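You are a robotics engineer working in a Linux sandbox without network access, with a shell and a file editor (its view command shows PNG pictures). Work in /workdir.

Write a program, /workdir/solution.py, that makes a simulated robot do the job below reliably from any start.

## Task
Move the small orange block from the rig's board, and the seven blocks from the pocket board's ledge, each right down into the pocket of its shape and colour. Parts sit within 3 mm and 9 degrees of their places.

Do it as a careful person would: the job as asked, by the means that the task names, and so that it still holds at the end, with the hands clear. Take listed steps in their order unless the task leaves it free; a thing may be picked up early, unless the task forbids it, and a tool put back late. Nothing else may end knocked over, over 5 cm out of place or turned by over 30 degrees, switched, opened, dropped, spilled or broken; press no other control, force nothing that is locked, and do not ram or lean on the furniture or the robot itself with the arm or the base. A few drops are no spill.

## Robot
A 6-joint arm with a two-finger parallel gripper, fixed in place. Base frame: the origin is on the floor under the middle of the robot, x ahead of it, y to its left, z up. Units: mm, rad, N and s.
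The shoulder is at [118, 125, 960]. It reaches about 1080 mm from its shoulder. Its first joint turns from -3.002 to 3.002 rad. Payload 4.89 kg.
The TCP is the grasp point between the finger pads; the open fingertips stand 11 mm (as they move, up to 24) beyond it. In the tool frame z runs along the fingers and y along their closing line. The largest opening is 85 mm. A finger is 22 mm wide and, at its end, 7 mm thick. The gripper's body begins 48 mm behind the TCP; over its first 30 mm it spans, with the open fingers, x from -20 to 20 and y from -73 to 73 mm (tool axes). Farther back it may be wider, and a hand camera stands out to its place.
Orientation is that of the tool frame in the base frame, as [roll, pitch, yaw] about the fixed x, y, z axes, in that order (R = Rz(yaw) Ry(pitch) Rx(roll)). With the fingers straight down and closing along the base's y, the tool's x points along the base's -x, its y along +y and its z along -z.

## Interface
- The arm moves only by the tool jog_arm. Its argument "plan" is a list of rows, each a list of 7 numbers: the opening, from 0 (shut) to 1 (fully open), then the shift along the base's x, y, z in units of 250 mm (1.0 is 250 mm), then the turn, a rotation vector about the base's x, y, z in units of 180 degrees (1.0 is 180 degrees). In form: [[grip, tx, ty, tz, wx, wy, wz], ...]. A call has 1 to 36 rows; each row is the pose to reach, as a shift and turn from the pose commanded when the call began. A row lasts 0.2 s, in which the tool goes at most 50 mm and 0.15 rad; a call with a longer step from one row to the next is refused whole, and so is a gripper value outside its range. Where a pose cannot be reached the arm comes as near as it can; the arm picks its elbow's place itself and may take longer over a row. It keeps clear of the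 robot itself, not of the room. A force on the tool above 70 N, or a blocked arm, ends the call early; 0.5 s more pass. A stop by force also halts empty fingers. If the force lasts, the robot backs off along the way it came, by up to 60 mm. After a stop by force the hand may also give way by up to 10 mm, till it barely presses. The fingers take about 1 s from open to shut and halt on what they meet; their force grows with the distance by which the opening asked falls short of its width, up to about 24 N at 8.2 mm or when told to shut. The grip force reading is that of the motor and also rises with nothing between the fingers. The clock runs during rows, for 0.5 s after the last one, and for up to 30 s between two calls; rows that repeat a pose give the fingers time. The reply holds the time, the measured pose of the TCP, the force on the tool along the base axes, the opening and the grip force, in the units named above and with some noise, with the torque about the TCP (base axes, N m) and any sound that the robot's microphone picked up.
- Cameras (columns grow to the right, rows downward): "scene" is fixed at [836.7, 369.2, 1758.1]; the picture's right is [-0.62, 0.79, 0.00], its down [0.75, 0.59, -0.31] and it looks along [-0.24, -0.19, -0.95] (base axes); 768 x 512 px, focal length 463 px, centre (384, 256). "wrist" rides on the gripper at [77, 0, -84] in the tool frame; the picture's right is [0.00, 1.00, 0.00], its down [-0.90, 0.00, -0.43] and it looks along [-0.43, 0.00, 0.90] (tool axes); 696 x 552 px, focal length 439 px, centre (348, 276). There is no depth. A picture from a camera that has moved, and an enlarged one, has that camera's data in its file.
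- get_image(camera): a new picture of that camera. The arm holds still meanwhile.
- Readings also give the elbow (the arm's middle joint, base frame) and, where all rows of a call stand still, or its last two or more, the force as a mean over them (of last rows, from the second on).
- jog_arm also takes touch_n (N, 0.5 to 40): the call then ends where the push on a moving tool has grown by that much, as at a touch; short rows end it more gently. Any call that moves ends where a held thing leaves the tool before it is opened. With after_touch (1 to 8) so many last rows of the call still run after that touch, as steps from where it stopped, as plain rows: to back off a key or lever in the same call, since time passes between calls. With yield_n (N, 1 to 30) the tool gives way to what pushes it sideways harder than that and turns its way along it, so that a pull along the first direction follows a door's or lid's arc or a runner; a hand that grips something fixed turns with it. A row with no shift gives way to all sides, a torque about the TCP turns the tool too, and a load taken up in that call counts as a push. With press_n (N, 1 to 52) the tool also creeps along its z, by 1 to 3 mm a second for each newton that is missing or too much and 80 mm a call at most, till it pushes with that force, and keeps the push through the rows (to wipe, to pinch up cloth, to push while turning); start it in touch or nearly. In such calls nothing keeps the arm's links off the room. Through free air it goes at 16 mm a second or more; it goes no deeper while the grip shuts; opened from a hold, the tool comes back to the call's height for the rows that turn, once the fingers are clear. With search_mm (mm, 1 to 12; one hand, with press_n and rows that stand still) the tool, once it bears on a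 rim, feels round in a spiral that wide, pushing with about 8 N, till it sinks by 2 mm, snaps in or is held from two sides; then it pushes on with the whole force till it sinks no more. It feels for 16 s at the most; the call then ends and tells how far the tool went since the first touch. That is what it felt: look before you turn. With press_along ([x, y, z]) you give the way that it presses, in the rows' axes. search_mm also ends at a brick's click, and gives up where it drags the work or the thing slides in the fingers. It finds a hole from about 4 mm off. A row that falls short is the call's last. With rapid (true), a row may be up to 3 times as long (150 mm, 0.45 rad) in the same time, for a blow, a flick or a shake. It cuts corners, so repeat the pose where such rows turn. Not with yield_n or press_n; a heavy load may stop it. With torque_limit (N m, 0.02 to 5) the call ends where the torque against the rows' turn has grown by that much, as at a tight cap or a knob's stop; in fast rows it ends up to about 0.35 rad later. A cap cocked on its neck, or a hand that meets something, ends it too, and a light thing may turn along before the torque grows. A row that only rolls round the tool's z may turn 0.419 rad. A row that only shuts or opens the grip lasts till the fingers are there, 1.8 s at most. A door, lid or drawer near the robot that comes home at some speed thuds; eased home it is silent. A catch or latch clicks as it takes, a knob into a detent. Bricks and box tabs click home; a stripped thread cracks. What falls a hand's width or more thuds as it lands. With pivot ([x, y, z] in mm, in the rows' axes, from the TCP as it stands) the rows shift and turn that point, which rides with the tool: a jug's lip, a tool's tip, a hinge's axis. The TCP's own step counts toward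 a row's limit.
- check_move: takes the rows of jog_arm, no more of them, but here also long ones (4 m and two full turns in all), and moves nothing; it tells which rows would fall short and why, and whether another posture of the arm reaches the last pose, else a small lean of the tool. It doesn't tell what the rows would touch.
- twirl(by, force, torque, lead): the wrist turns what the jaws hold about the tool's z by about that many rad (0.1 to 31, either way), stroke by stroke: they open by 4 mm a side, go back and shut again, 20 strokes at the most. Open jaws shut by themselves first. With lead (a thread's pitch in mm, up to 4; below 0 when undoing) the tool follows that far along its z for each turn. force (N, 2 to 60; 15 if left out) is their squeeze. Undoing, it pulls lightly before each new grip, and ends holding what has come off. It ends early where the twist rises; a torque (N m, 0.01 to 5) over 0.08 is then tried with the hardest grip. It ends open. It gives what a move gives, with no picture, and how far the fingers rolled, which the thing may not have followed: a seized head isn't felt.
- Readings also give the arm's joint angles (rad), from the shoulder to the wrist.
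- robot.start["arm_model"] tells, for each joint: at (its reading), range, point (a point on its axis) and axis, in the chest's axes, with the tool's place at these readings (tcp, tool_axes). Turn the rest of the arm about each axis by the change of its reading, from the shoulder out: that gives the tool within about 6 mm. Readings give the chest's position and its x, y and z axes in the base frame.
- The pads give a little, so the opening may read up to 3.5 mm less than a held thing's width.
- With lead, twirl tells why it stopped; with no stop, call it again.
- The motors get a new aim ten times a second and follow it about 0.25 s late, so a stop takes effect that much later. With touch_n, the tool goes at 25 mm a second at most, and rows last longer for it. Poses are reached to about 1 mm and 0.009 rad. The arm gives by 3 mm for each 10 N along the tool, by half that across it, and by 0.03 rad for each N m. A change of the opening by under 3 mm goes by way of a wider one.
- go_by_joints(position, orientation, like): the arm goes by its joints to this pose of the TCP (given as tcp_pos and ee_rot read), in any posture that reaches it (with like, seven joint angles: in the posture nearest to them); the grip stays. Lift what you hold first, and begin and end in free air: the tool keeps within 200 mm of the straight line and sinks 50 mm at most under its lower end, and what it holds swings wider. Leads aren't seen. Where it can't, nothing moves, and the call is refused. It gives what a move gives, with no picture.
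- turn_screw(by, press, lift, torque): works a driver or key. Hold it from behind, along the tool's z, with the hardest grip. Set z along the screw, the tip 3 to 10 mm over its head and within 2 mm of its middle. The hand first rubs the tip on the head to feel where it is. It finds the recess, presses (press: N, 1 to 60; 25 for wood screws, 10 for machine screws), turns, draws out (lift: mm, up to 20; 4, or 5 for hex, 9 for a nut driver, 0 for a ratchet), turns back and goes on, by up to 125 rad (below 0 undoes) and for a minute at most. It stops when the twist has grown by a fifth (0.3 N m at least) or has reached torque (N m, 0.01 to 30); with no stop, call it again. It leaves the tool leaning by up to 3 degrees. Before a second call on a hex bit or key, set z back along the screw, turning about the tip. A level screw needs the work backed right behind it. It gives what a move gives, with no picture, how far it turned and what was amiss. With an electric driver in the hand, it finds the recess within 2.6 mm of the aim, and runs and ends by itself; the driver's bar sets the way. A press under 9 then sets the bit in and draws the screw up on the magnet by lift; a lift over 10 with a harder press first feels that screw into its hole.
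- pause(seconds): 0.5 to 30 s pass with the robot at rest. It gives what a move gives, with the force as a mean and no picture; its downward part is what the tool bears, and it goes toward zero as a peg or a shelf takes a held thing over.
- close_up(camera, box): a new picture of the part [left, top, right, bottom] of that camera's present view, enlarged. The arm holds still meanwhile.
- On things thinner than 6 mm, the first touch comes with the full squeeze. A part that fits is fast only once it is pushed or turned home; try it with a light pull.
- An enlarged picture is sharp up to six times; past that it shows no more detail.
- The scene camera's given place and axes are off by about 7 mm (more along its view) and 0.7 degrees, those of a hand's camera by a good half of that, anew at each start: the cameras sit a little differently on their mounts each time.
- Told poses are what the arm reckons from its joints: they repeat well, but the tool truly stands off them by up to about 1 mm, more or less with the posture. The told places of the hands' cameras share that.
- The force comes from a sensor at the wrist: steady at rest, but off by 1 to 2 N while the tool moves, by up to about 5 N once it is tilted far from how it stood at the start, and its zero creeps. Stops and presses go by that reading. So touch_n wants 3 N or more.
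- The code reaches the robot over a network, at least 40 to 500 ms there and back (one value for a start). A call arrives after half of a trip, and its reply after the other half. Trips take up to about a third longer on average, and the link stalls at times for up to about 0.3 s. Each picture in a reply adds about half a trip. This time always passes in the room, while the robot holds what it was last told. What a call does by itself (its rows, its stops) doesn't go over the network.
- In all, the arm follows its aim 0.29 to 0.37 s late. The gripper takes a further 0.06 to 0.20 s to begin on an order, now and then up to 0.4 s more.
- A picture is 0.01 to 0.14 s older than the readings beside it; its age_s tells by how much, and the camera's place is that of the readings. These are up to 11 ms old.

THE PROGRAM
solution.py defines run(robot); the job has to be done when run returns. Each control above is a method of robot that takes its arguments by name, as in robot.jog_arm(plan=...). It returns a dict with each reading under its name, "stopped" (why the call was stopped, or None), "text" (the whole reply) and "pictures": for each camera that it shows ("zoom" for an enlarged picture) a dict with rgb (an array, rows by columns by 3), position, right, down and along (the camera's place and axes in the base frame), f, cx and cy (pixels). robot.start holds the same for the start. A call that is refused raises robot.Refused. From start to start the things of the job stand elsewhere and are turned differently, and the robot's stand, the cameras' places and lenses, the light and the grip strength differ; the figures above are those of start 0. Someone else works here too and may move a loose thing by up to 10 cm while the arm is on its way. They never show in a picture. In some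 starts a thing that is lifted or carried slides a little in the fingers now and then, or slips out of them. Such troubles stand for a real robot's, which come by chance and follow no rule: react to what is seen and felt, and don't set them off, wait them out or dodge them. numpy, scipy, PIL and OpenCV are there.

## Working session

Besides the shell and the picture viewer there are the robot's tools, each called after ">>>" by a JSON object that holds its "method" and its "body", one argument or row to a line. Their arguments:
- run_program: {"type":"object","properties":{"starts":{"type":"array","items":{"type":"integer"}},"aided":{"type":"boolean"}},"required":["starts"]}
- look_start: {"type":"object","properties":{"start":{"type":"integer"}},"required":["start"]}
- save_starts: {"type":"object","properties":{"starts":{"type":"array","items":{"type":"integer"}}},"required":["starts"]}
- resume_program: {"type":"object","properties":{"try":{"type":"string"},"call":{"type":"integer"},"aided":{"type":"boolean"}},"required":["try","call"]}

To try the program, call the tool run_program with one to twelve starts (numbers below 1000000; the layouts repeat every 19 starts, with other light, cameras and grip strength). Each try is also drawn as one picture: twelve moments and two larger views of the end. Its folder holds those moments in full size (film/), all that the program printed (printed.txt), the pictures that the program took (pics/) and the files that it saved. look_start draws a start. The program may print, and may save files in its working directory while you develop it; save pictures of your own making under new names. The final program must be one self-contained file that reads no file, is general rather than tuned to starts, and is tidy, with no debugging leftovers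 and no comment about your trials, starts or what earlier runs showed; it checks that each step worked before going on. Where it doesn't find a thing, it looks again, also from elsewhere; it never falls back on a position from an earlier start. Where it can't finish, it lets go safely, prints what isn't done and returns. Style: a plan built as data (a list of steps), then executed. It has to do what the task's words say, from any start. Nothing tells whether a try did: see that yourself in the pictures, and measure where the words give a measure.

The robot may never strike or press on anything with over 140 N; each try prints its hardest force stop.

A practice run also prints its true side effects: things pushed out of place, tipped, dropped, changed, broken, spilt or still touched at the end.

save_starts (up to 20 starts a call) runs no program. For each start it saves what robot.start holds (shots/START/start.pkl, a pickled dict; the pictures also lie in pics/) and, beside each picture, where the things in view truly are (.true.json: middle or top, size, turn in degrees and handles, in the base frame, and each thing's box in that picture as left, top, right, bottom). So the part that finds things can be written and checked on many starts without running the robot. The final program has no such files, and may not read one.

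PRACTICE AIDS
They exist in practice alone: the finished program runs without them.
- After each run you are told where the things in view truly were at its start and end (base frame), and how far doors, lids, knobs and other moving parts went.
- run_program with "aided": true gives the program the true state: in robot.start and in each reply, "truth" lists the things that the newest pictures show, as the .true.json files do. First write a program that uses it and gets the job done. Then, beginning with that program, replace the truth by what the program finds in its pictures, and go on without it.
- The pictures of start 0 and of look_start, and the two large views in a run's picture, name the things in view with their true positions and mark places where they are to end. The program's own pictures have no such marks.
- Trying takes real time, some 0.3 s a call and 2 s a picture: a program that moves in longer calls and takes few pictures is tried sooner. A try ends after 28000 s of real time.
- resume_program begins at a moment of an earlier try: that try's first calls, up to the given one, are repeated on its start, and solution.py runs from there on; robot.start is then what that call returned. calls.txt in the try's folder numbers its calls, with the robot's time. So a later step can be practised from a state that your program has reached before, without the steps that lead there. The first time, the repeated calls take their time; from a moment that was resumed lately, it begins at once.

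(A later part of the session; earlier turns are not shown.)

View /workdir/dev/m0.png

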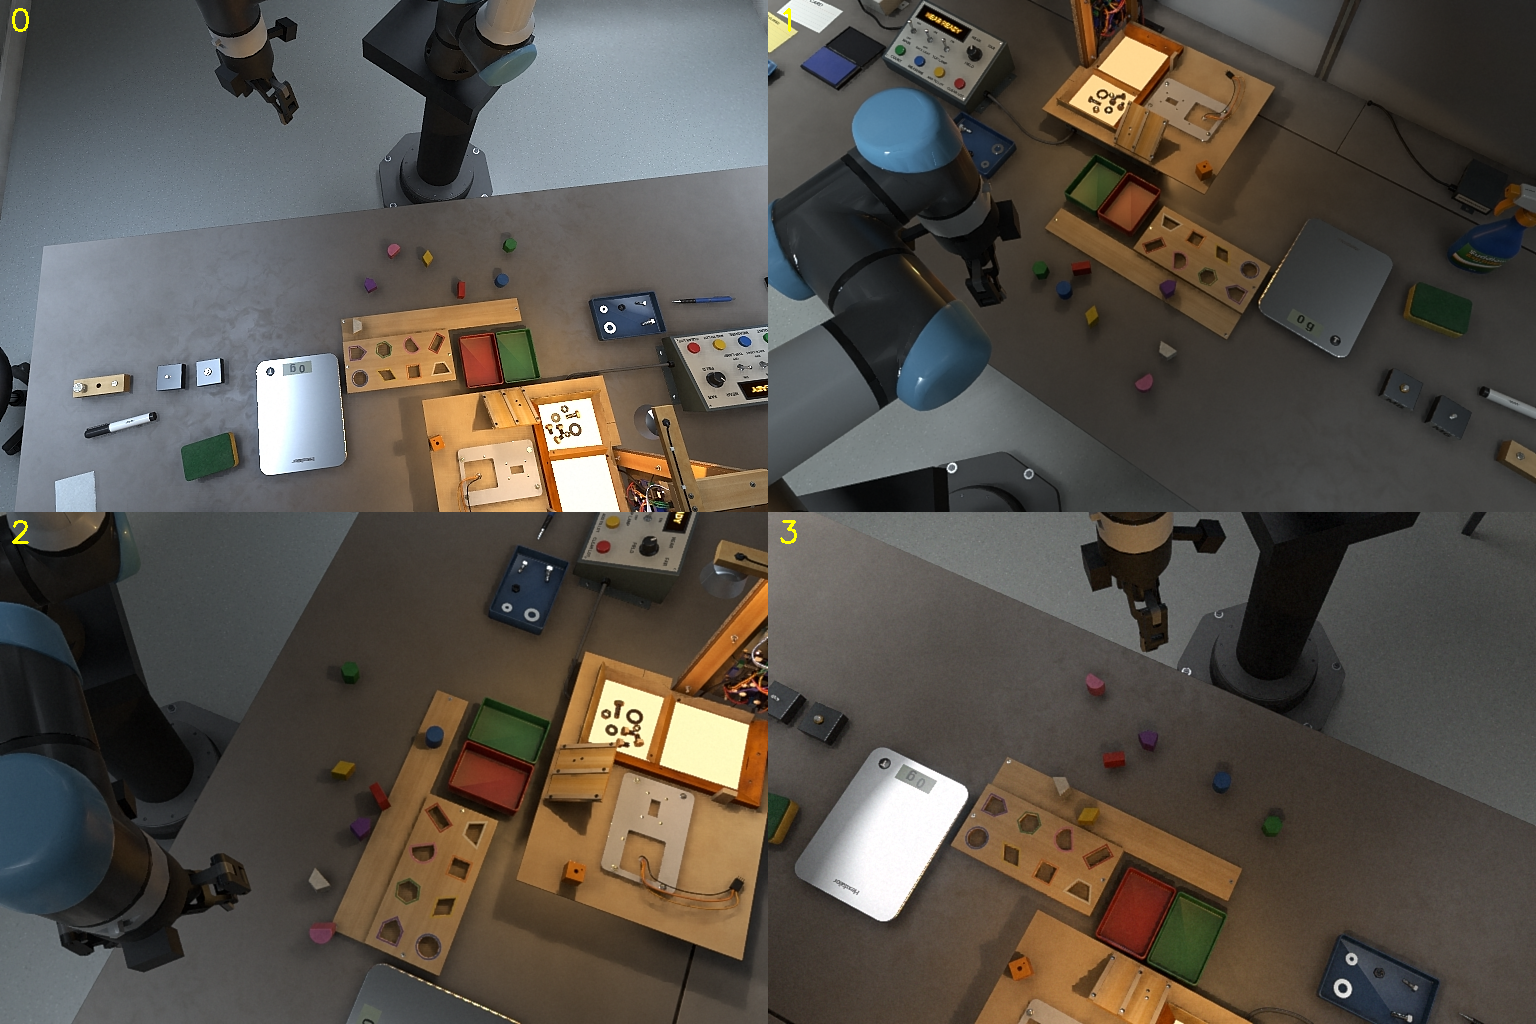

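View /workdir/dev/m1.png

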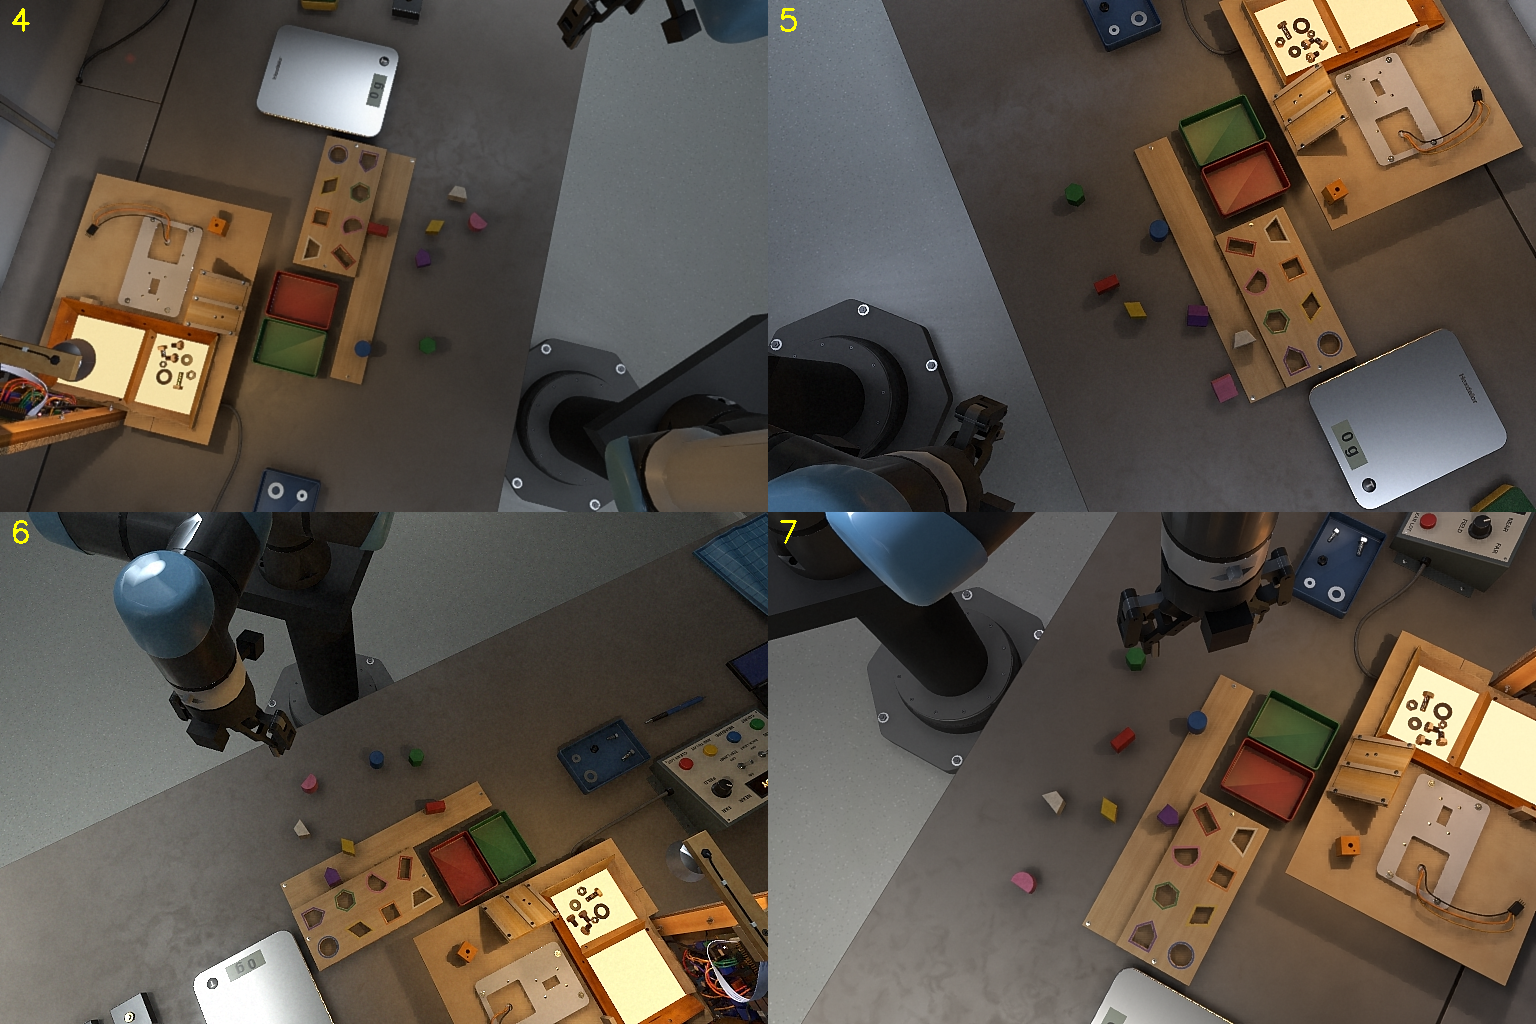

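View /workdir/dev/m2.png

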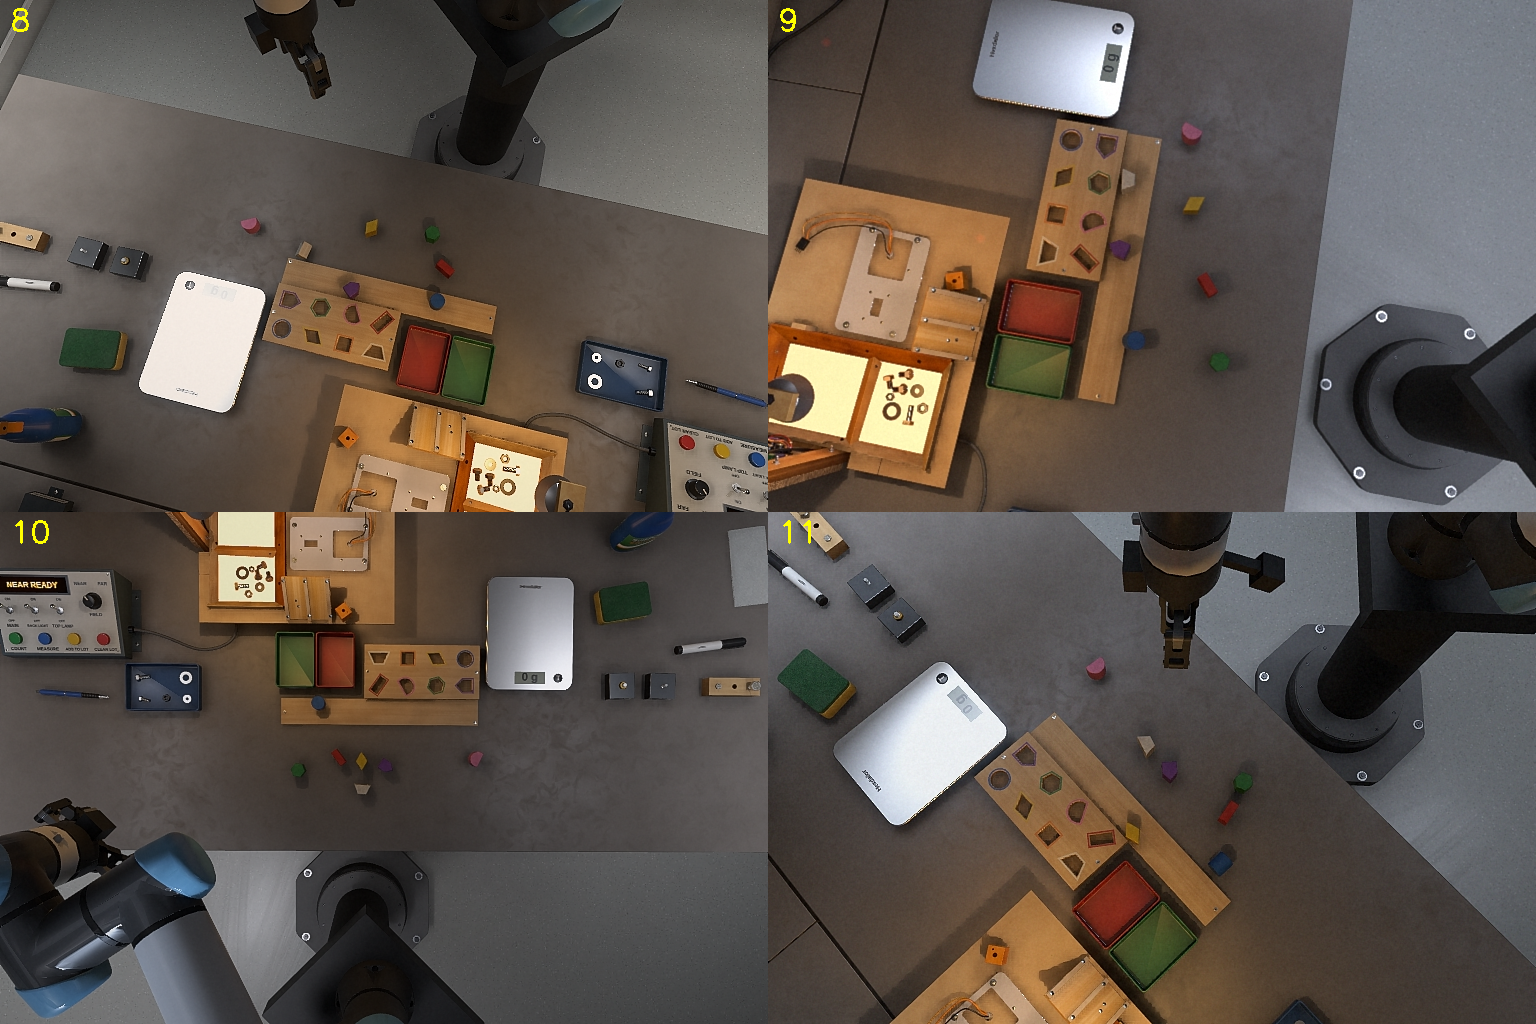

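View /workdir/dev/m3.png

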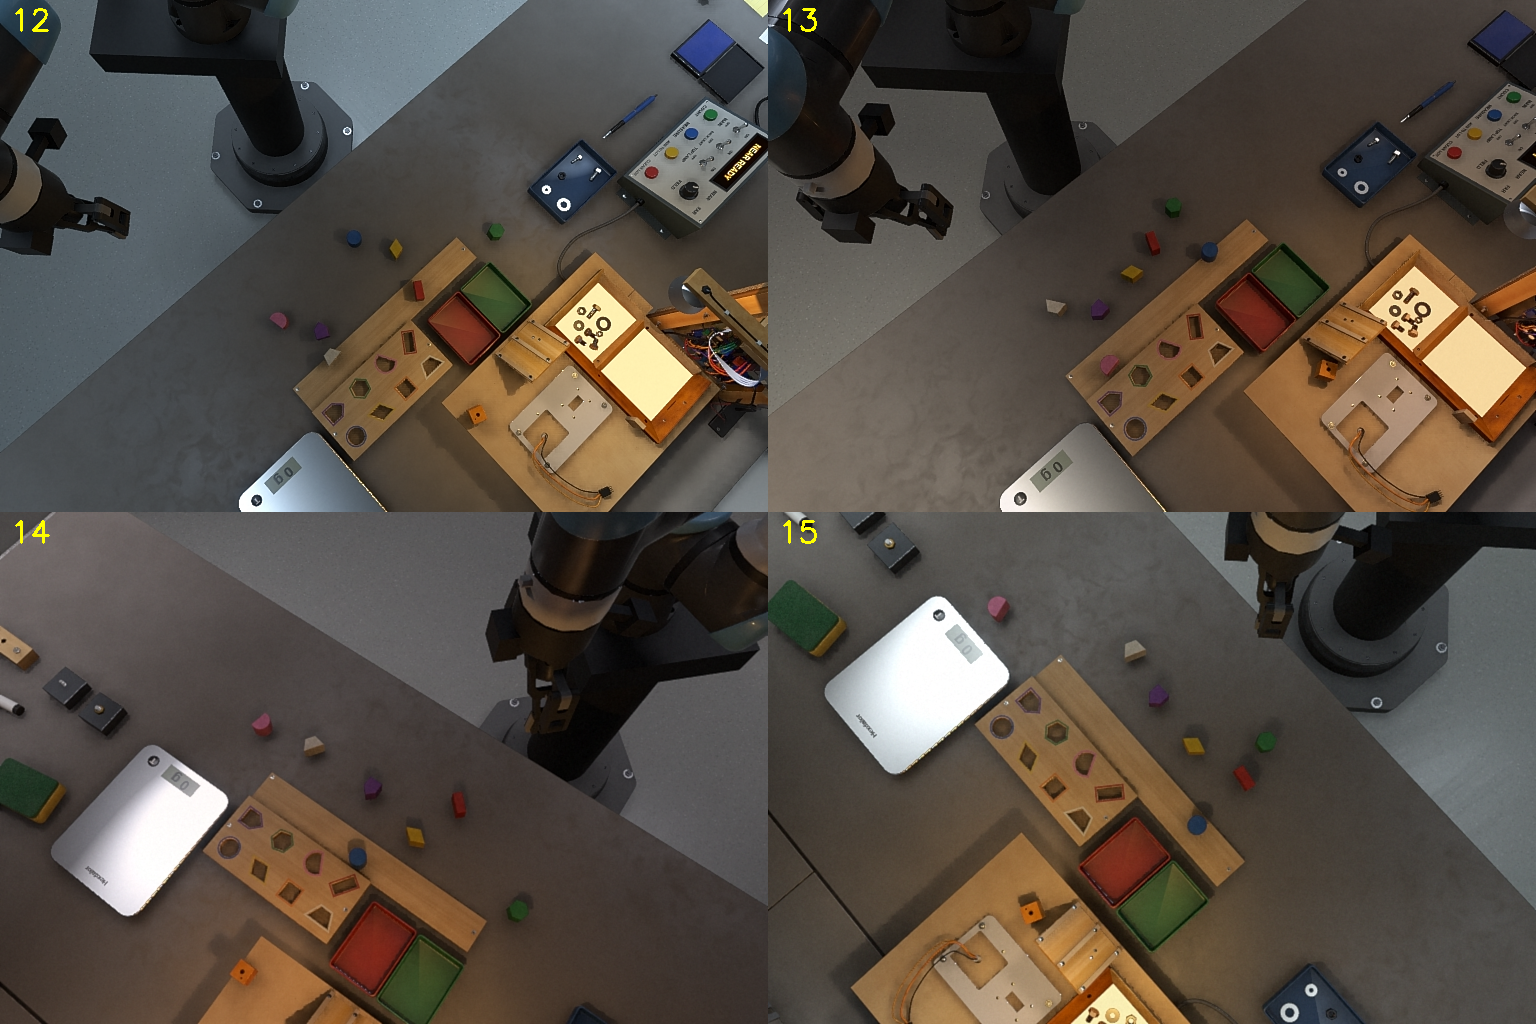

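View /workdir/dev/m4.png

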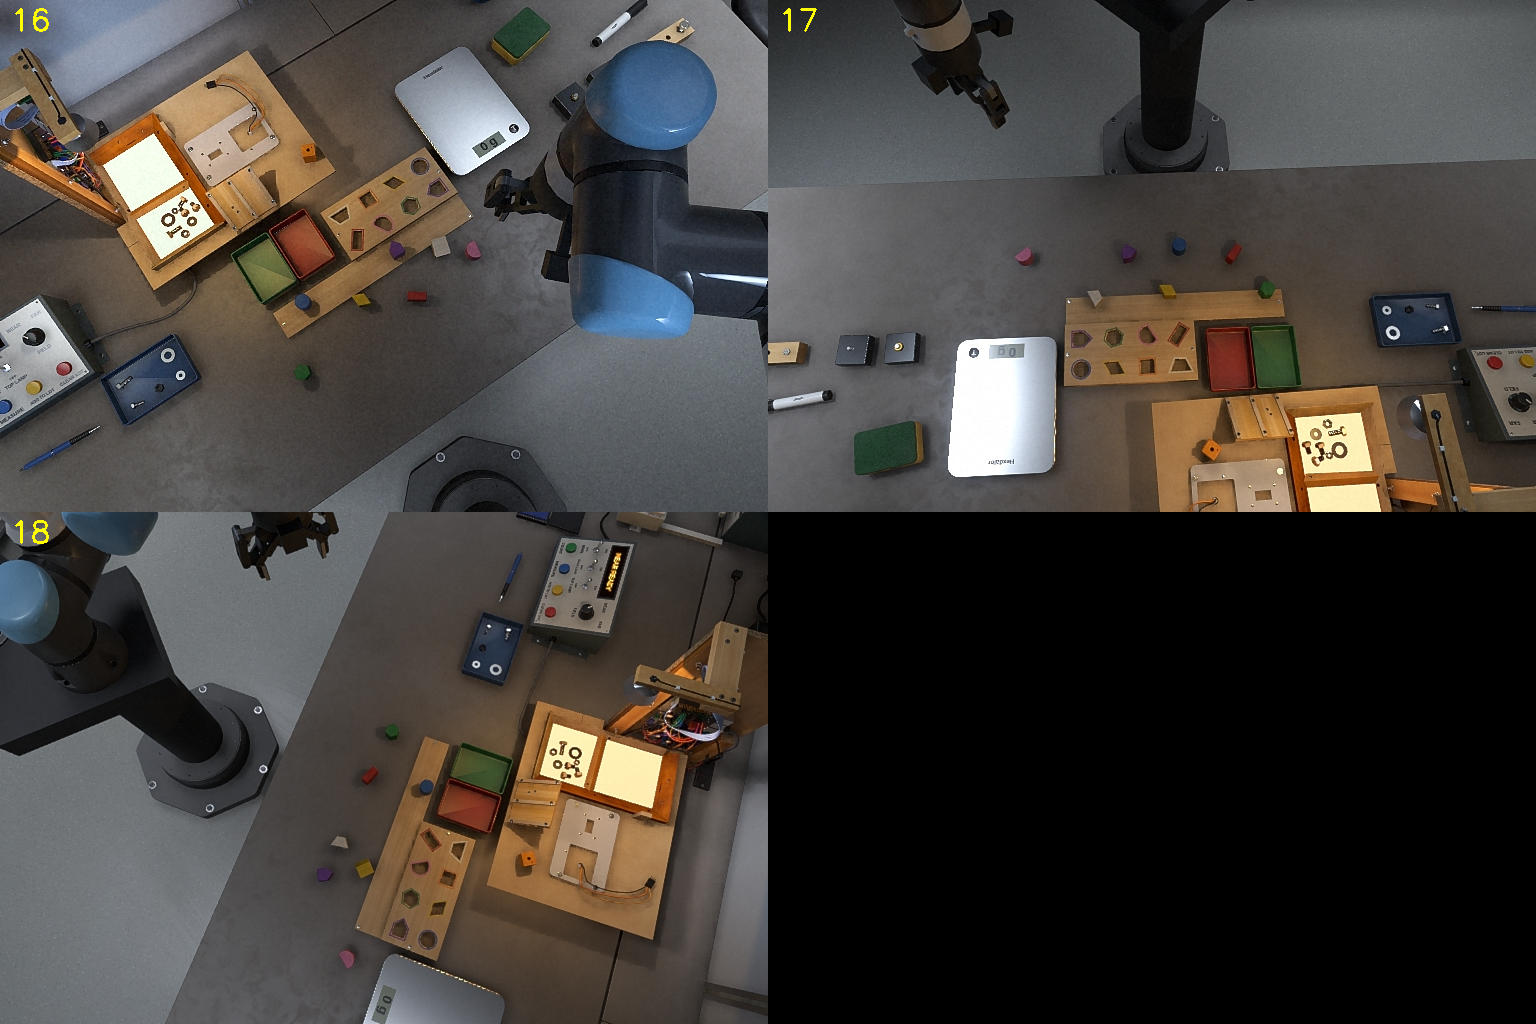

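```bash
cd /workdir; cat > dev/base.py <<'E'
import numpy as np, cv2, pickle, time, os
from scipy.spatial.transform import Rotation as Rot

def down_R(yaw, pitch=0.0, roll=0.0):
    """tool straight down, its x axis at azimuth yaw; pitch>0 raises the camera"""
    c, s = np.cos(yaw), np.sin(yaw)
    R = np.array([[c, s, 0], [s, -c, 0], [0, 0, -1.0]])
    return R @ Rot.from_euler('y', pitch).as_matrix() @ Rot.from_euler('x', roll).as_matrix()

class Arm:
    def __init__(s, robot):
        s.r = robot; s.last = robot.start; s.grip = min(1, robot.start['width'] / 85); s.log = []
    @property
    def p(s): return np.array(s.last['tcp_pos'], float)
    @property
    def R(s): return Rot.from_euler('xyz', s.last['ee_rot']).as_matrix()
    def go(s, p=None, R=None, grip=None, step=45, hold=1, **kw):
        p = s.p if p is None else np.asarray(p, float); R = s.R if R is None else R
        if grip is not None: s.grip = grip
        d = p - s.p; w = Rot.from_matrix(R @ s.R.T).as_rotvec()
        n = int(max(1, np.ceil(np.linalg.norm(d) / step), np.ceil(np.linalg.norm(w) / 0.14)))
        rows = [[s.grip, *(d * k / n / 250), *(w * k / n / np.pi)] for k in range(1, n + 1)]
        rows += [rows[-1]] * hold
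        s.last = s.r.jog_arm(plan=[[float(v) for v in r] for r in rows], **kw)
        return s.last
    def snap(s, tag, box=None, cam='wrist'):
        o = s.r.get_image(camera=cam) if box is None else s.r.close_up(camera=cam, box=[int(b) for b in box])
        pic = list(o['pictures'].values())[0]
        s.log.append(dict(tag=tag, pic=pic, box=box, out={k: v for k, v in o.items() if k != 'pictures'}, last={k: v for k, v in s.last.items() if k != 'pictures'}))
        return pic
    def save(s): pickle.dump(s.log, open('log.pkl', 'wb'))

def proj(pic, X):
    d = np.asarray(X, float) - pic['position']
    z = d @ np.array(pic['along'])
    return np.stack([pic['cx'] + pic['f'] * (d @ np.array(pic['right'])) / z, pic['cy'] + pic['f'] * (d @ np.array(pic['down'])) / z], -1)

def back(pic, uv, z):
    uv = np.asarray(uv, float)
    r = np.array(pic['along']) + (uv[..., :1] - pic['cx']) / pic['f'] * np.array(pic['right']) + (uv[..., 1:] - pic['cy']) / pic['f'] * np.array(pic['down'])
    return np.array(pic['position']) + r * ((z - pic['position'][2]) / r[..., 2:])
E
cat > dev/e1.py <<'E'
def run(robot):
    a = Arm(robot)
    print(os.getcwd(), os.listdir('.'), robot.start.keys())
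    sc = robot.start['pictures']['scene']
    B = back(sc, [400, 361], 780)
    print('board', B)
    t0=time.time()
    a.go([B[0], B[1], 950], down_R(np.pi + 0.75))
    print(time.time()-t0, a.last['text'], a.last.keys(), a.last.get('pictures', {}).keys())
    for k, (yaw, pitch) in enumerate([(np.pi + 0.75, 0), (np.pi + 0.75, -0.44), (np.pi + 0.75, 0.44), (np.pi + 0.75 - 1.57, 0), (np.pi + 0.75 - 3.0, 0)]):
        R = down_R(yaw, pitch)
        camp = B - 230 * (R @ np.array([-0.43, 0, 0.9]))
        a.go(camp - R @ np.array([77, 0, -84]), R)
        t0=time.time()
        pic = a.snap(f'board{k}')
        print(k, time.time()-t0, a.last['tcp_pos'], a.last['ee_rot'], a.last['joint angles'], pic['position'], pic['along'])
        a.snap(f'boardz{k}', [348-116, 276-92, 348+116, 276+92])
        print(time.time()-t0, a.log[-1]['out']['text'], {k: (v.shape if k=='rgb' else v) for k, v in a.log[-1]['pic'].items()})
    for th in robot.start['truth']:
        c = np.array(th['centre'])
        R = down_R(np.pi + 0.75 - 1.57)
        a.go([c[0], c[1], max(a.p[2], 900)], R)
        a.go([c[0], c[1], c[2] + 70], R)
        pic = a.snap(th['name'])
        u = proj(pic, c)
        a.snap(th['name'] + 'z', [u[0] - 87, u[1] - 69, u[0] + 87, u[1] + 69])
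        a.go([c[0], c[1], 930], R)
    a.save()
E
cat dev/base.py dev/e1.py > solution.py
```

```text
(no output)
```

>>> {"method": "run_program", "body": {
  "starts": [0],
  "aided": true
}}

```text
start 0: the program ran to its end; ended at 52 s after 56 calls; force stops 0; side effects: none; picture: runs/003_start0/film.png
truly, at the start (base frame, mm): small orange block middle [826.0, 498.0, 833.0], turned -122.0 degrees; green six-sided block middle [389.0, 392.0, 773.0], turned 143.0 degrees; blue round block middle [469.0, 423.0, 773.0], turned 96.0 degrees; red oblong block middle [542.0, 365.0, 773.0], turned -147.0 degrees; yellow diamond block middle [530.0, 264.0, 773.0], turned -145.0 degrees; purple five-sided block middle [655.0, 200.0, 773.0], turned 158.0 degrees; white tapered block middle [743.0, 238.0, 779.0], turned 41.0 degrees; pink half-round block middle [561.0, 191.0, 773.0], turned 173.0 degrees
truly, at the end (base frame, mm): small orange block middle [826.0, 498.0, 833.0], turned -122.0 degrees; green six-sided block middle [389.0, 392.0, 773.0], turned 143.0 degrees; blue round block middle [469.0, 423.0, 773.0], turned 96.0 degrees; red oblong block middle [542.0, 365.0, 773.0], turned -147.0 degrees; yellow diamond block middle [530.0, 264.0, 773.0], turned -145.0 degrees; purple five-sided block middle [655.0, 200.0, 773.0], turned 158.0 degrees; white tapered block middle [743.0, 238.0, 779.0], turned 41.0 degrees; pink half-round block middle [561.0, 191.0, 773.0], turned 173.0 degrees; red reject tray middle [640.0, 483.0, 774.0], turned -45.0 degrees; green pass tray middle [586.0, 537.0, 774.0], turned -45.0 degrees; flat digital scale tare button middle [926.0, 155.0, 779.0], slid to -0.0 (shut 0.0, open 2.0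); flat digital scale middle [947.0, 255.0, 769.0], turned -45.0 degrees
truly, parts that move: flat digital scale tare button slides from 0 (shut) to 2 (open) mm: -0 at the start, -0 to -0 on the way, -0 at the end
rn about the tool's z of", 'chest position', 'chest axes', 'truth', 'pictures']) dict_keys([])
0 1.0949902534484863 [731.8, 325.4, 902.8] [-3.141, 0.002, -2.393] [0.271, 0.686, 0.0, 1.262, 1.95, 1.571, -0.478] [676.  273.9 987.5] [ 0.3166  0.2943 -0.9018]
1.9389698505401611 3.00 times; it has an f, cx and cy of its own {'position': array([676. , 273.9, 987.5]), 'right': array([-6.806e-01,  7.327e-01,  1.000e-04]), 'down': array([0.6608, 0.6137, 0.4322]), 'along': array([ 0.3166,  0.2942, -0.9018]), 'f': 1316.6, 'cx': 348.0, 'cy': 276.0, 'age_s': 0.046, 'rgb': (552, 696, 3)}
1 1.4544353485107422 [694.6, 292.3, 882.2] [-3.14, 0.436, -2.391] [0.155, 0.506, 0.0, 1.812, 2.688, 1.332, -0.55] [618.1 221.3 926.9] [ 0.5655  0.5257 -0.6355]
2.1369502544403076 3.00 times; it has an f, cx and cy of its own {'position': array([618.1, 221.3, 927. ]), 'right': array([-6.810e-01,  7.323e-01, -2.000e-04]), 'down': array([0.4654, 0.433 , 0.7719]), 'along': array([ 0.5653,  0.5256, -0.6357]), 'f': 1316.6, 'cx': 348.0, 'cy': 276.0, 'age_s': 0.022, 'rgb': (552, 696, 3)}
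2 1.0062673091888428 [769.2, 362.0, 900.3] [3.14, -0.417, -2.393] [0.351, 1.232, 0.0, 0.19, 1.033, 1.726, -0.368] [ 743.6  337.7 1009.3] [ 0.0176  0.0208 -0.9996]
1.7674319744110107 3.00 times; it has an f, cx and cy of its own {'position': array([ 743.6,  337.8, 1009.4]), 'right': array([-0.6801,  0.7331,  0.0034]), 'down': array([0.7329, 0.6797, 0.0272]), 'along': array([ 0.0176,  0.0209, -0.9996]), 'f': 1316.6, 'cx': 348.0, 'cy': 276.0, 'age_s': 0.045, 'rgb': (552, 696, 3)}
3 1.500274658203125 [732.1, 357.3, 902.3] [3.138, -0.003, 2.326] [0.311, 0.721, 0.0, 1.201, 1.923, 1.566, 1.126] [680.2 413.2 988.1] [ 0.2949 -0.308  -0.9045]
2.2765560150146484 3.00 times; it has an f, cx and cy of its own {'position': array([680.2, 413.2, 988.1]), 'right': array([0.7281, 0.6855, 0.004 ]), 'down': array([ 0.6187, -0.6598,  0.4264]), 'along': array([ 0.295 , -0.308 , -0.9045]), 'f': 1316.6, 'cx': 348.0, 'cy': 276.0, 'age_s': 0.036, 'rgb': (552, 696, 3)}
4 1.1981546878814697 [762.1, 358.0, 903.6] [-3.136, 0.0, 0.892] [0.298, 0.791, 0.0, 1.072, 1.859, 1.567, 2.548] [811.7 418.1 988.8] [-0.2744 -0.3312 -0.9028]
1.9950602054595947 3.00 times; it has an f, cx and cy of its own {'position': array([811.7, 418.1, 988.9]), 'right': array([ 0.7788, -0.6272, -0.0064]), 'down': array([-0.5641, -0.7049,  0.43  ]), 'along': array([-0.2742, -0.3313, -0.9028]), 'f': 1316.6, 'cx': 348.0, 'cy': 276.0, 'age_s': 0.047, 'rgb': (552, 696, 3)}
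```

```bash
cd /workdir; ls runs/003_start0 runs/003_start0/pics | head -40; head -c 2500 runs/003_start0/printed.txt; head -5 runs/003_start0/calls.txt; cat > dev/show.py <<'E'
import sys, pickle, numpy as np, cv2
def mont(ims, cols, out, scale=1):
    h=max(i.shape[0] for i in ims); w=max(i.shape[1] for i in ims)
    ims=[np.pad(i,((0,h-i.shape[0]),(0,w-i.shape[1]),(0,0))) for i in ims]
    while len(ims)%cols: ims.append(ims[0]*0)
    m=np.vstack([np.hstack(ims[i:i+cols]) for i in range(0,len(ims),cols)])
    if scale!=1: m=cv2.resize(m,None,fx=scale,fy=scale,interpolation=cv2.INTER_AREA)
    cv2.imwrite(out,m[:,:,::-1])
if __name__=='__main__':
    L=pickle.load(open(sys.argv[1]+'/log.pkl','rb'))
    idx=[int(i) for i in sys.argv[2].split(',')]
    mont([L[i]['pic']['rgb'] for i in idx], int(sys.argv[3]), 'dev/v.png', float(sys.argv[4]) if len(sys.argv)>4 else 1)
E
python3 dev/show.py runs/003_start0 0,1,4,5 2
```

```text
runs/003_start0:
calls.txt
film
film.png
log.pkl
pics
printed.txt
solution.py

runs/003_start0/pics:
000_scene.json
000_scene.png
000_wrist.json
000_wrist.png
003_wrist.json
003_wrist.png
004_zoom.json
004_zoom.png
007_wrist.json
007_wrist.png
008_zoom.json
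008_zoom.png
010_wrist.json
010_wrist.png
011_zoom.json
011_zoom.png
014_wrist.json
014_wrist.png
015_zoom.json
015_zoom.png
017_wrist.json
017_wrist.png
018_zoom.json
018_zoom.png
022_wrist.json
022_wrist.png
023_zoom.json
023_zoom.png
028_wrist.json
028_wrist.png
/workdir/runs/003_start0 ['.link', 'solution.py', 'printed.txt', 'pics'] dict_keys(['stopped', 'text', 'time_s', 'tcp_pos', 'ee_rot', 'force', 'torque', 'width', 'finger_force', 'joint angles', 'elbow', 'chest position', 'chest axes', 'truth', 'pictures', 'arm_model'])
board [747.64990117 341.32222592 780.        ]
2.5303122997283936 time_s: 3.2
tcp_pos: [747.7, 341.6, 950.2]
ee_rot: [-3.141, 0.002, -2.393]
force: [0.2, -0.2, 0.5]
torque: [0.01, 0.0, 0.0]
width: 85.0
finger_force: 0.1
joint angles: [0.284, 0.702, 0.0, 1.107, 1.812, 1.571, -0.463]
elbow: [321.0, 84.0, 1285.1]
joints allow a turn about the tool's z of: [3.491, -2.443]
chest position: [0.1, -0.0, 960.1]
chest axes: [[1.0, 0.0001, 0.0], [-0.0001, 1.0, 0.0], [0.0, 0.0, 1.0]] dict_keys(['stopped', 'text', 'time_s', 'tcp_pos', 'ee_rot', 'force', 'torque', 'width', 'finger_force', 'joint angles', 'elbow', "joints allow a turn about the tool's z of", 'chest position', 'chest axes', 'truth', 'pictures']) dict_keys([])
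0 1.0949902534484863 [731.8, 325.4, 902.8] [-3.141, 0.002, -2.393] [0.271, 0.686, 0.0, 1.262, 1.95, 1.571, -0.478] [676.  273.9 987.5] [ 0.3166  0.2943 -0.9018]
1.9389698505401611 3.00 times; it has an f, cx and cy of its own {'position': array([676. , 273.9, 987.5]), 'right': array([-6.806e-01,  7.327e-01,  1.000e-04]), 'down': array([0.6608, 0.6137, 0.4322]), 'along': array([ 0.3166,  0.2942, -0.9018]), 'f': 1316.6, 'cx': 348.0, 'cy': 276.0, 'age_s': 0.046, 'rgb': (552, 696, 3)}
1 1.4544353485107422 [694.6, 292.3, 882.2] [-3.14, 0.436, -2.391] [0.155, 0.506, 0.0, 1.812, 2.688, 1.332, -0.55] [618.1 221.3 926.9] [ 0.5655  0.5257 -0.6355]
2.1369502544403076 3.00 times; it has an f, cx and cy of its own {'position': array([618.1, 221.3, 927. ]), 'right': array([-6.810e-01,  7.323e-01, -2.000e-04]), 'down': array([0.4654, 0.433 , 0.7719]), 'along': array([ 0.5653,  0.5256, -0.6357]), 'f': 1316.6, 'cx': 348.0, 'cy': 276.0, 'age_s': 0.022, 'rgb': (552, 696, 3)}
2 1.0062673091888428 [769.2, 362.0, 900.3] [3.14, -0.417, -2.393] [0.351, 1.232, 0.0, 0.19, 1.033, 1.726, -0.368] [ 743.6  337.7 1009.3] [ 0.0176  0.0208 -0.9996]
1.7674319744110107 3.00 times; it has an f, cx and cy of its own {'position': array([ 743.6,  337.8, 1009.4]), 'right': array([-0.6801,  0.7331,  0.0034]), 'down': array([0.7329, 0.6797, 0.0272]), 'along': array([ 0.0176,  0.0209, -0.9996]), 'f': 1316.6, 'cx': 348.0, 'cy': 276.0, 'age_s': 0.045, 'rgb': (552, 696, 3)}
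3 1.500274658203125 [732.1, 357.3, 902.3] [3.138, -0.003,1 3.2 s jog_arm
2 4.4 s jog_arm
3 4.5 s get_image
4 4.5 s close_up
5 6.2 s jog_arm
```

View /workdir/dev/v.png

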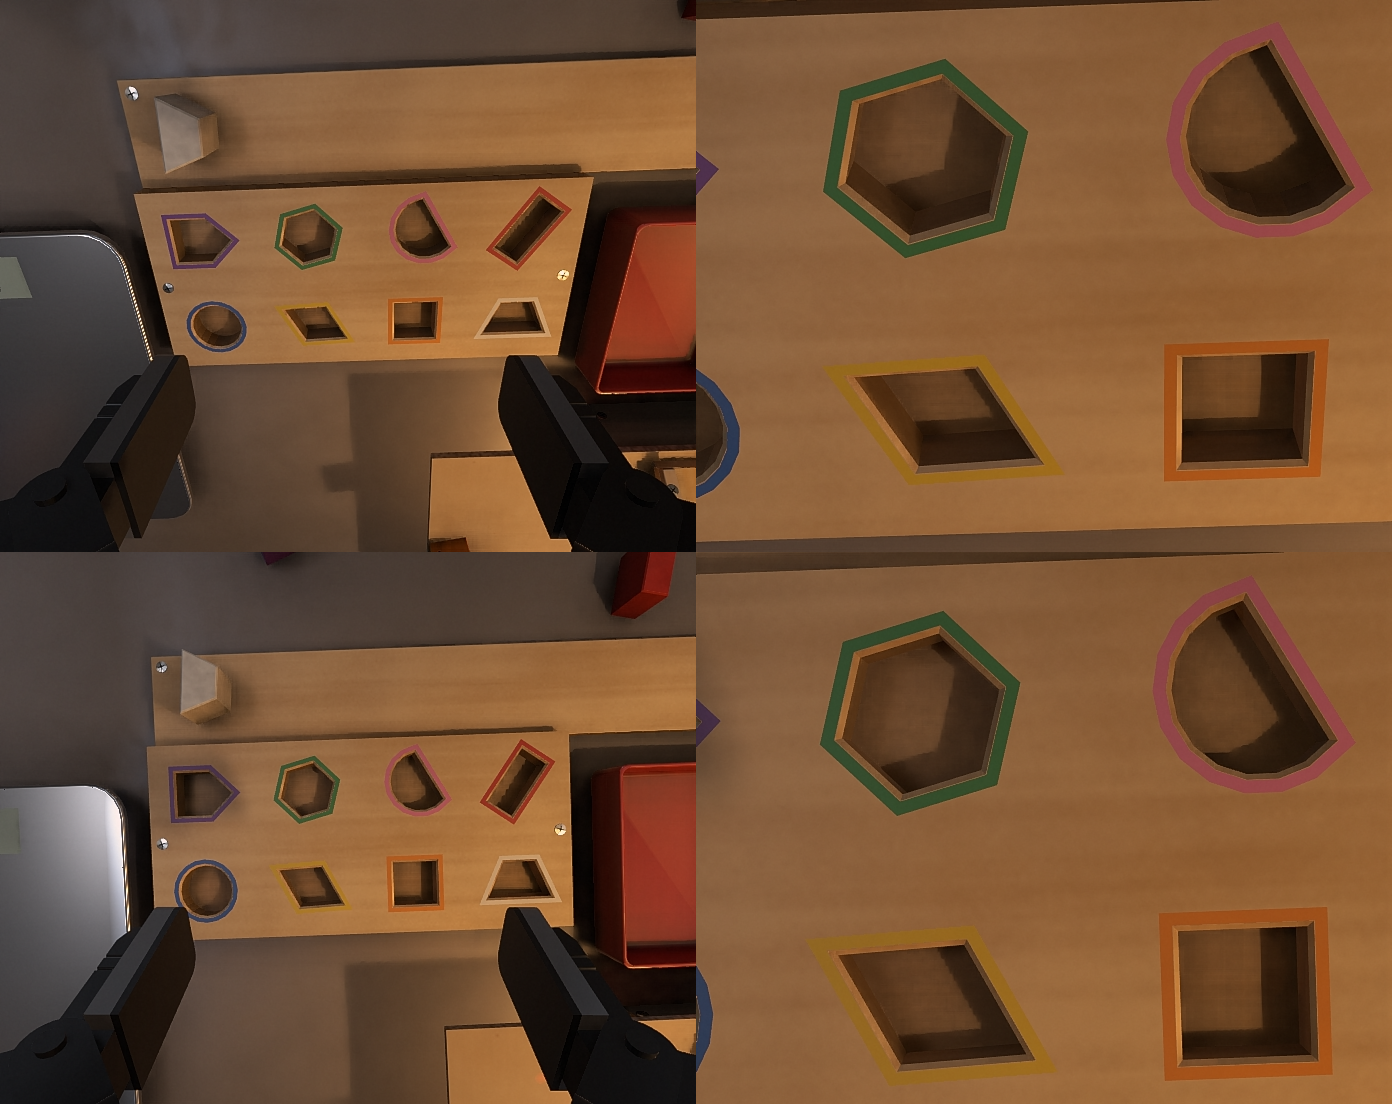

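```bash
cd /workdir; python3 dev/show.py runs/003_start0 11,13,15,17,19,21,23,25,10 3 0.75; tail -3 runs/003_start0/calls.txt; grep -c . runs/003_start0/calls.txt; head -20 runs/003_start0/calls.txt | tr '\n' ';'
```

```text
54 50.2 s get_image
55 50.3 s close_up
56 51.5 s jog_arm
56
1 3.2 s jog_arm;2 4.4 s jog_arm;3 4.5 s get_image;4 4.5 s close_up;5 6.2 s jog_arm;6 6.3 s get_image;7 6.4 s close_up;8 8.7 s jog_arm;9 8.7 s get_image;10 8.8 s close_up;11 12.1 s jog_arm;12 12.1 s get_image;13 12.2 s close_up;14 15.3 s jog_arm;15 15.4 s get_image;16 15.5 s close_up;17 18.3 s jog_arm;18 19.2 s jog_arm;19 19.2 s get_image;20 19.3 s close_up;
```

View /workdir/dev/v.png

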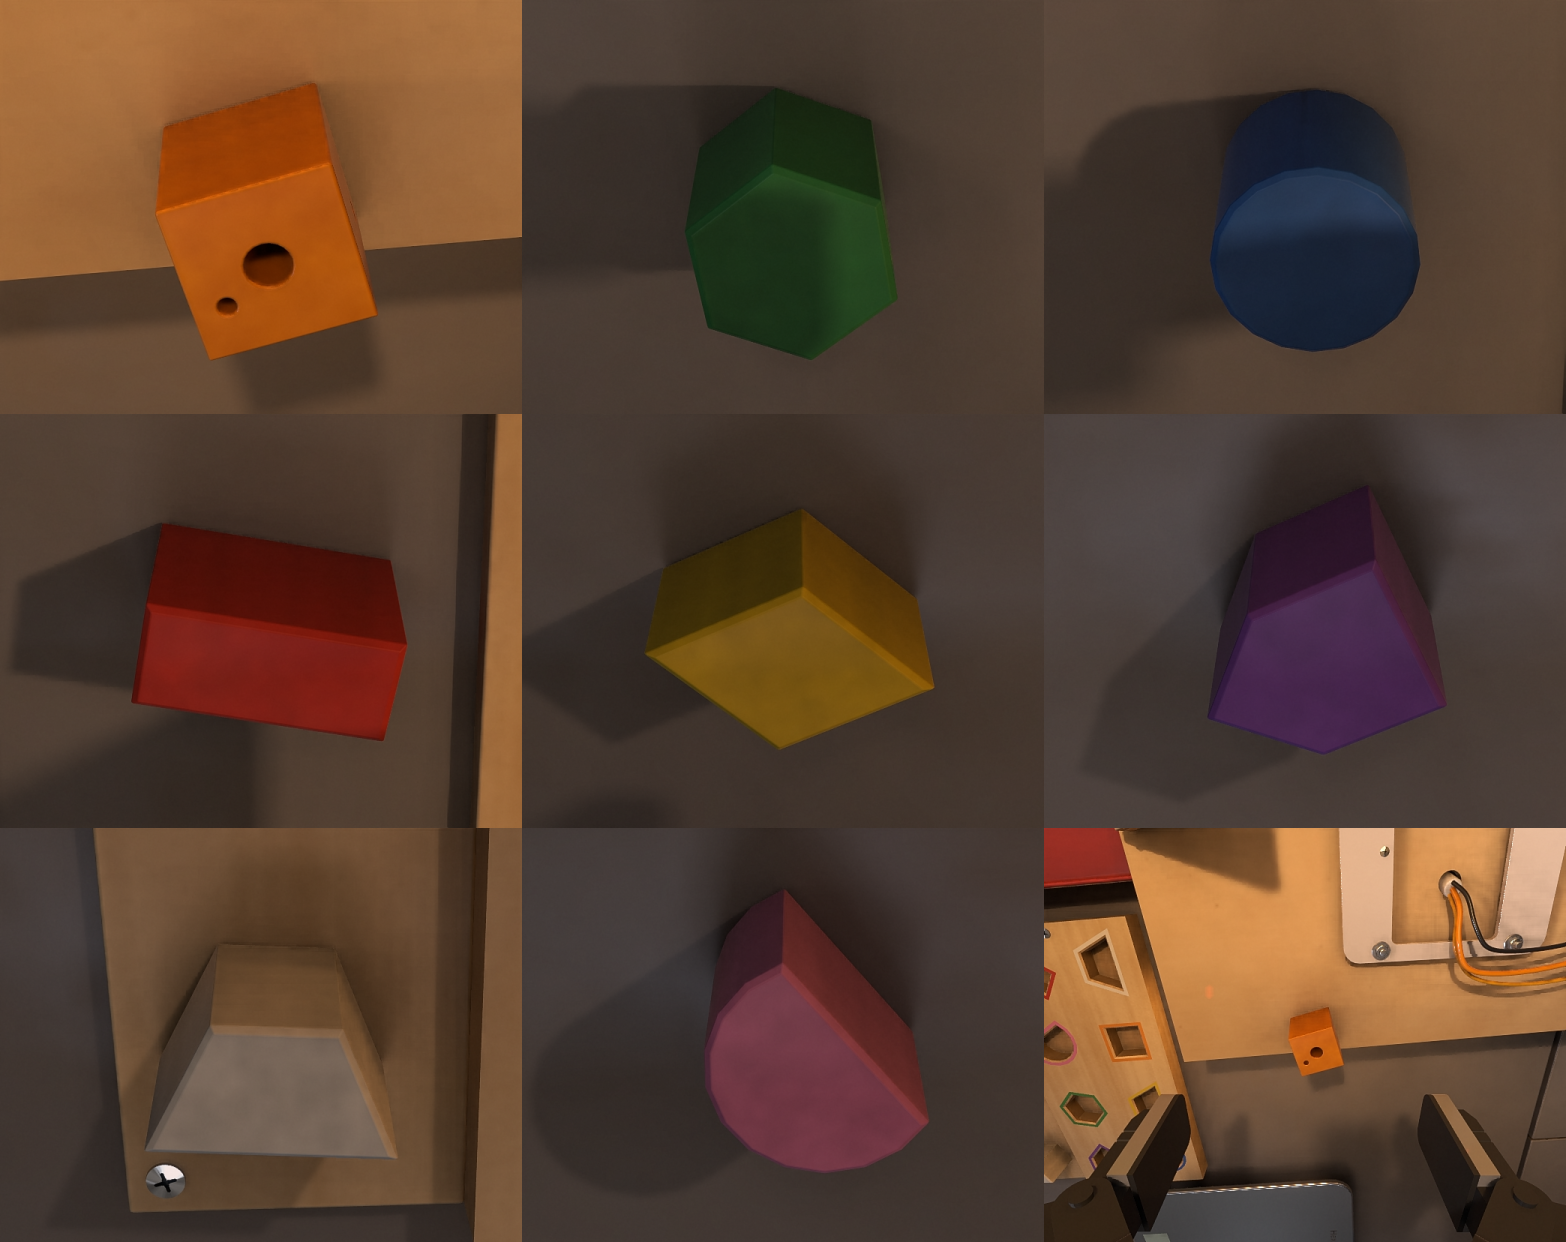

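```bash
cd /workdir; cat > dev/rect.py <<'E'
import sys; sys.path.insert(0,'dev')
from base import *
from show import mont
L=pickle.load(open('runs/003_start0/log.pkl','rb'))
for l in L[:10:2]:
    p=l['pic']; R=Rot.from_euler('xyz',l['out']['ee_rot']).as_matrix() if 'ee_rot' in l['out'] else None
    if R is None: print(l['out'].keys()); R=Rot.from_euler('xyz',l['last']['ee_rot']).as_matrix(); t=l['last']['tcp_pos']
    else: t=l['out']['tcp_pos']
    print(np.round(R.T@(p['position']-t),2), np.round(R.T@p['right'],4), np.round(R.T@p['along'],4))
def rect(pic,B,a,z,s=5,W=240,H=130):
    u,v=np.meshgrid((np.arange(W*s)+.5)/s-W/2,H/2-(np.arange(H*s)+.5)/s)
    X=np.stack([B[0]+u*np.cos(a)-v*np.sin(a),B[1]+u*np.sin(a)+v*np.cos(a),0*u+z],-1)
    m=(proj(pic,X)-.5).astype(np.float32)
    return cv2.remap(pic['rgb'],m[...,0],m[...,1],cv2.INTER_CUBIC)
B=[742,341]
ims=[rect(L[i]['pic'],B,-np.pi/4,780) for i in (4,8)]
mont(ims,1,'dev/v.png')
E
python3 dev/rect.py
```

```text
dict_keys(['stopped', 'text', 'taken', 'truth'])
[ 75.76   0.2  -84.85] [-0.e+00  1.e+00 -7.e-04] [-4.305e-01  7.000e-04  9.027e-01]
dict_keys(['stopped', 'text', 'taken', 'truth'])
[ 75.73   0.12 -84.6 ] [-1.2e-03  1.0e+00 -7.0e-04] [-4.315e-01  2.000e-04  9.021e-01]
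dict_keys(['stopped', 'text', 'taken', 'truth'])
[ 76.42  -0.24 -85.37] [ 8.0000e-04  1.0001e+00 -1.7000e-03] [-0.4296  0.0018  0.903 ]
dict_keys(['stopped', 'text', 'taken', 'truth'])
[ 76.53   0.83 -85.57] [-1.e-04  1.e+00 -5.e-04] [-4.291e-01  4.000e-04  9.032e-01]
dict_keys(['stopped', 'text', 'taken', 'truth'])
[ 77.92   0.39 -85.2 ] [5.000e-04 9.999e-01 9.000e-04] [-4.301e-01 -6.000e-04  9.028e-01]
```

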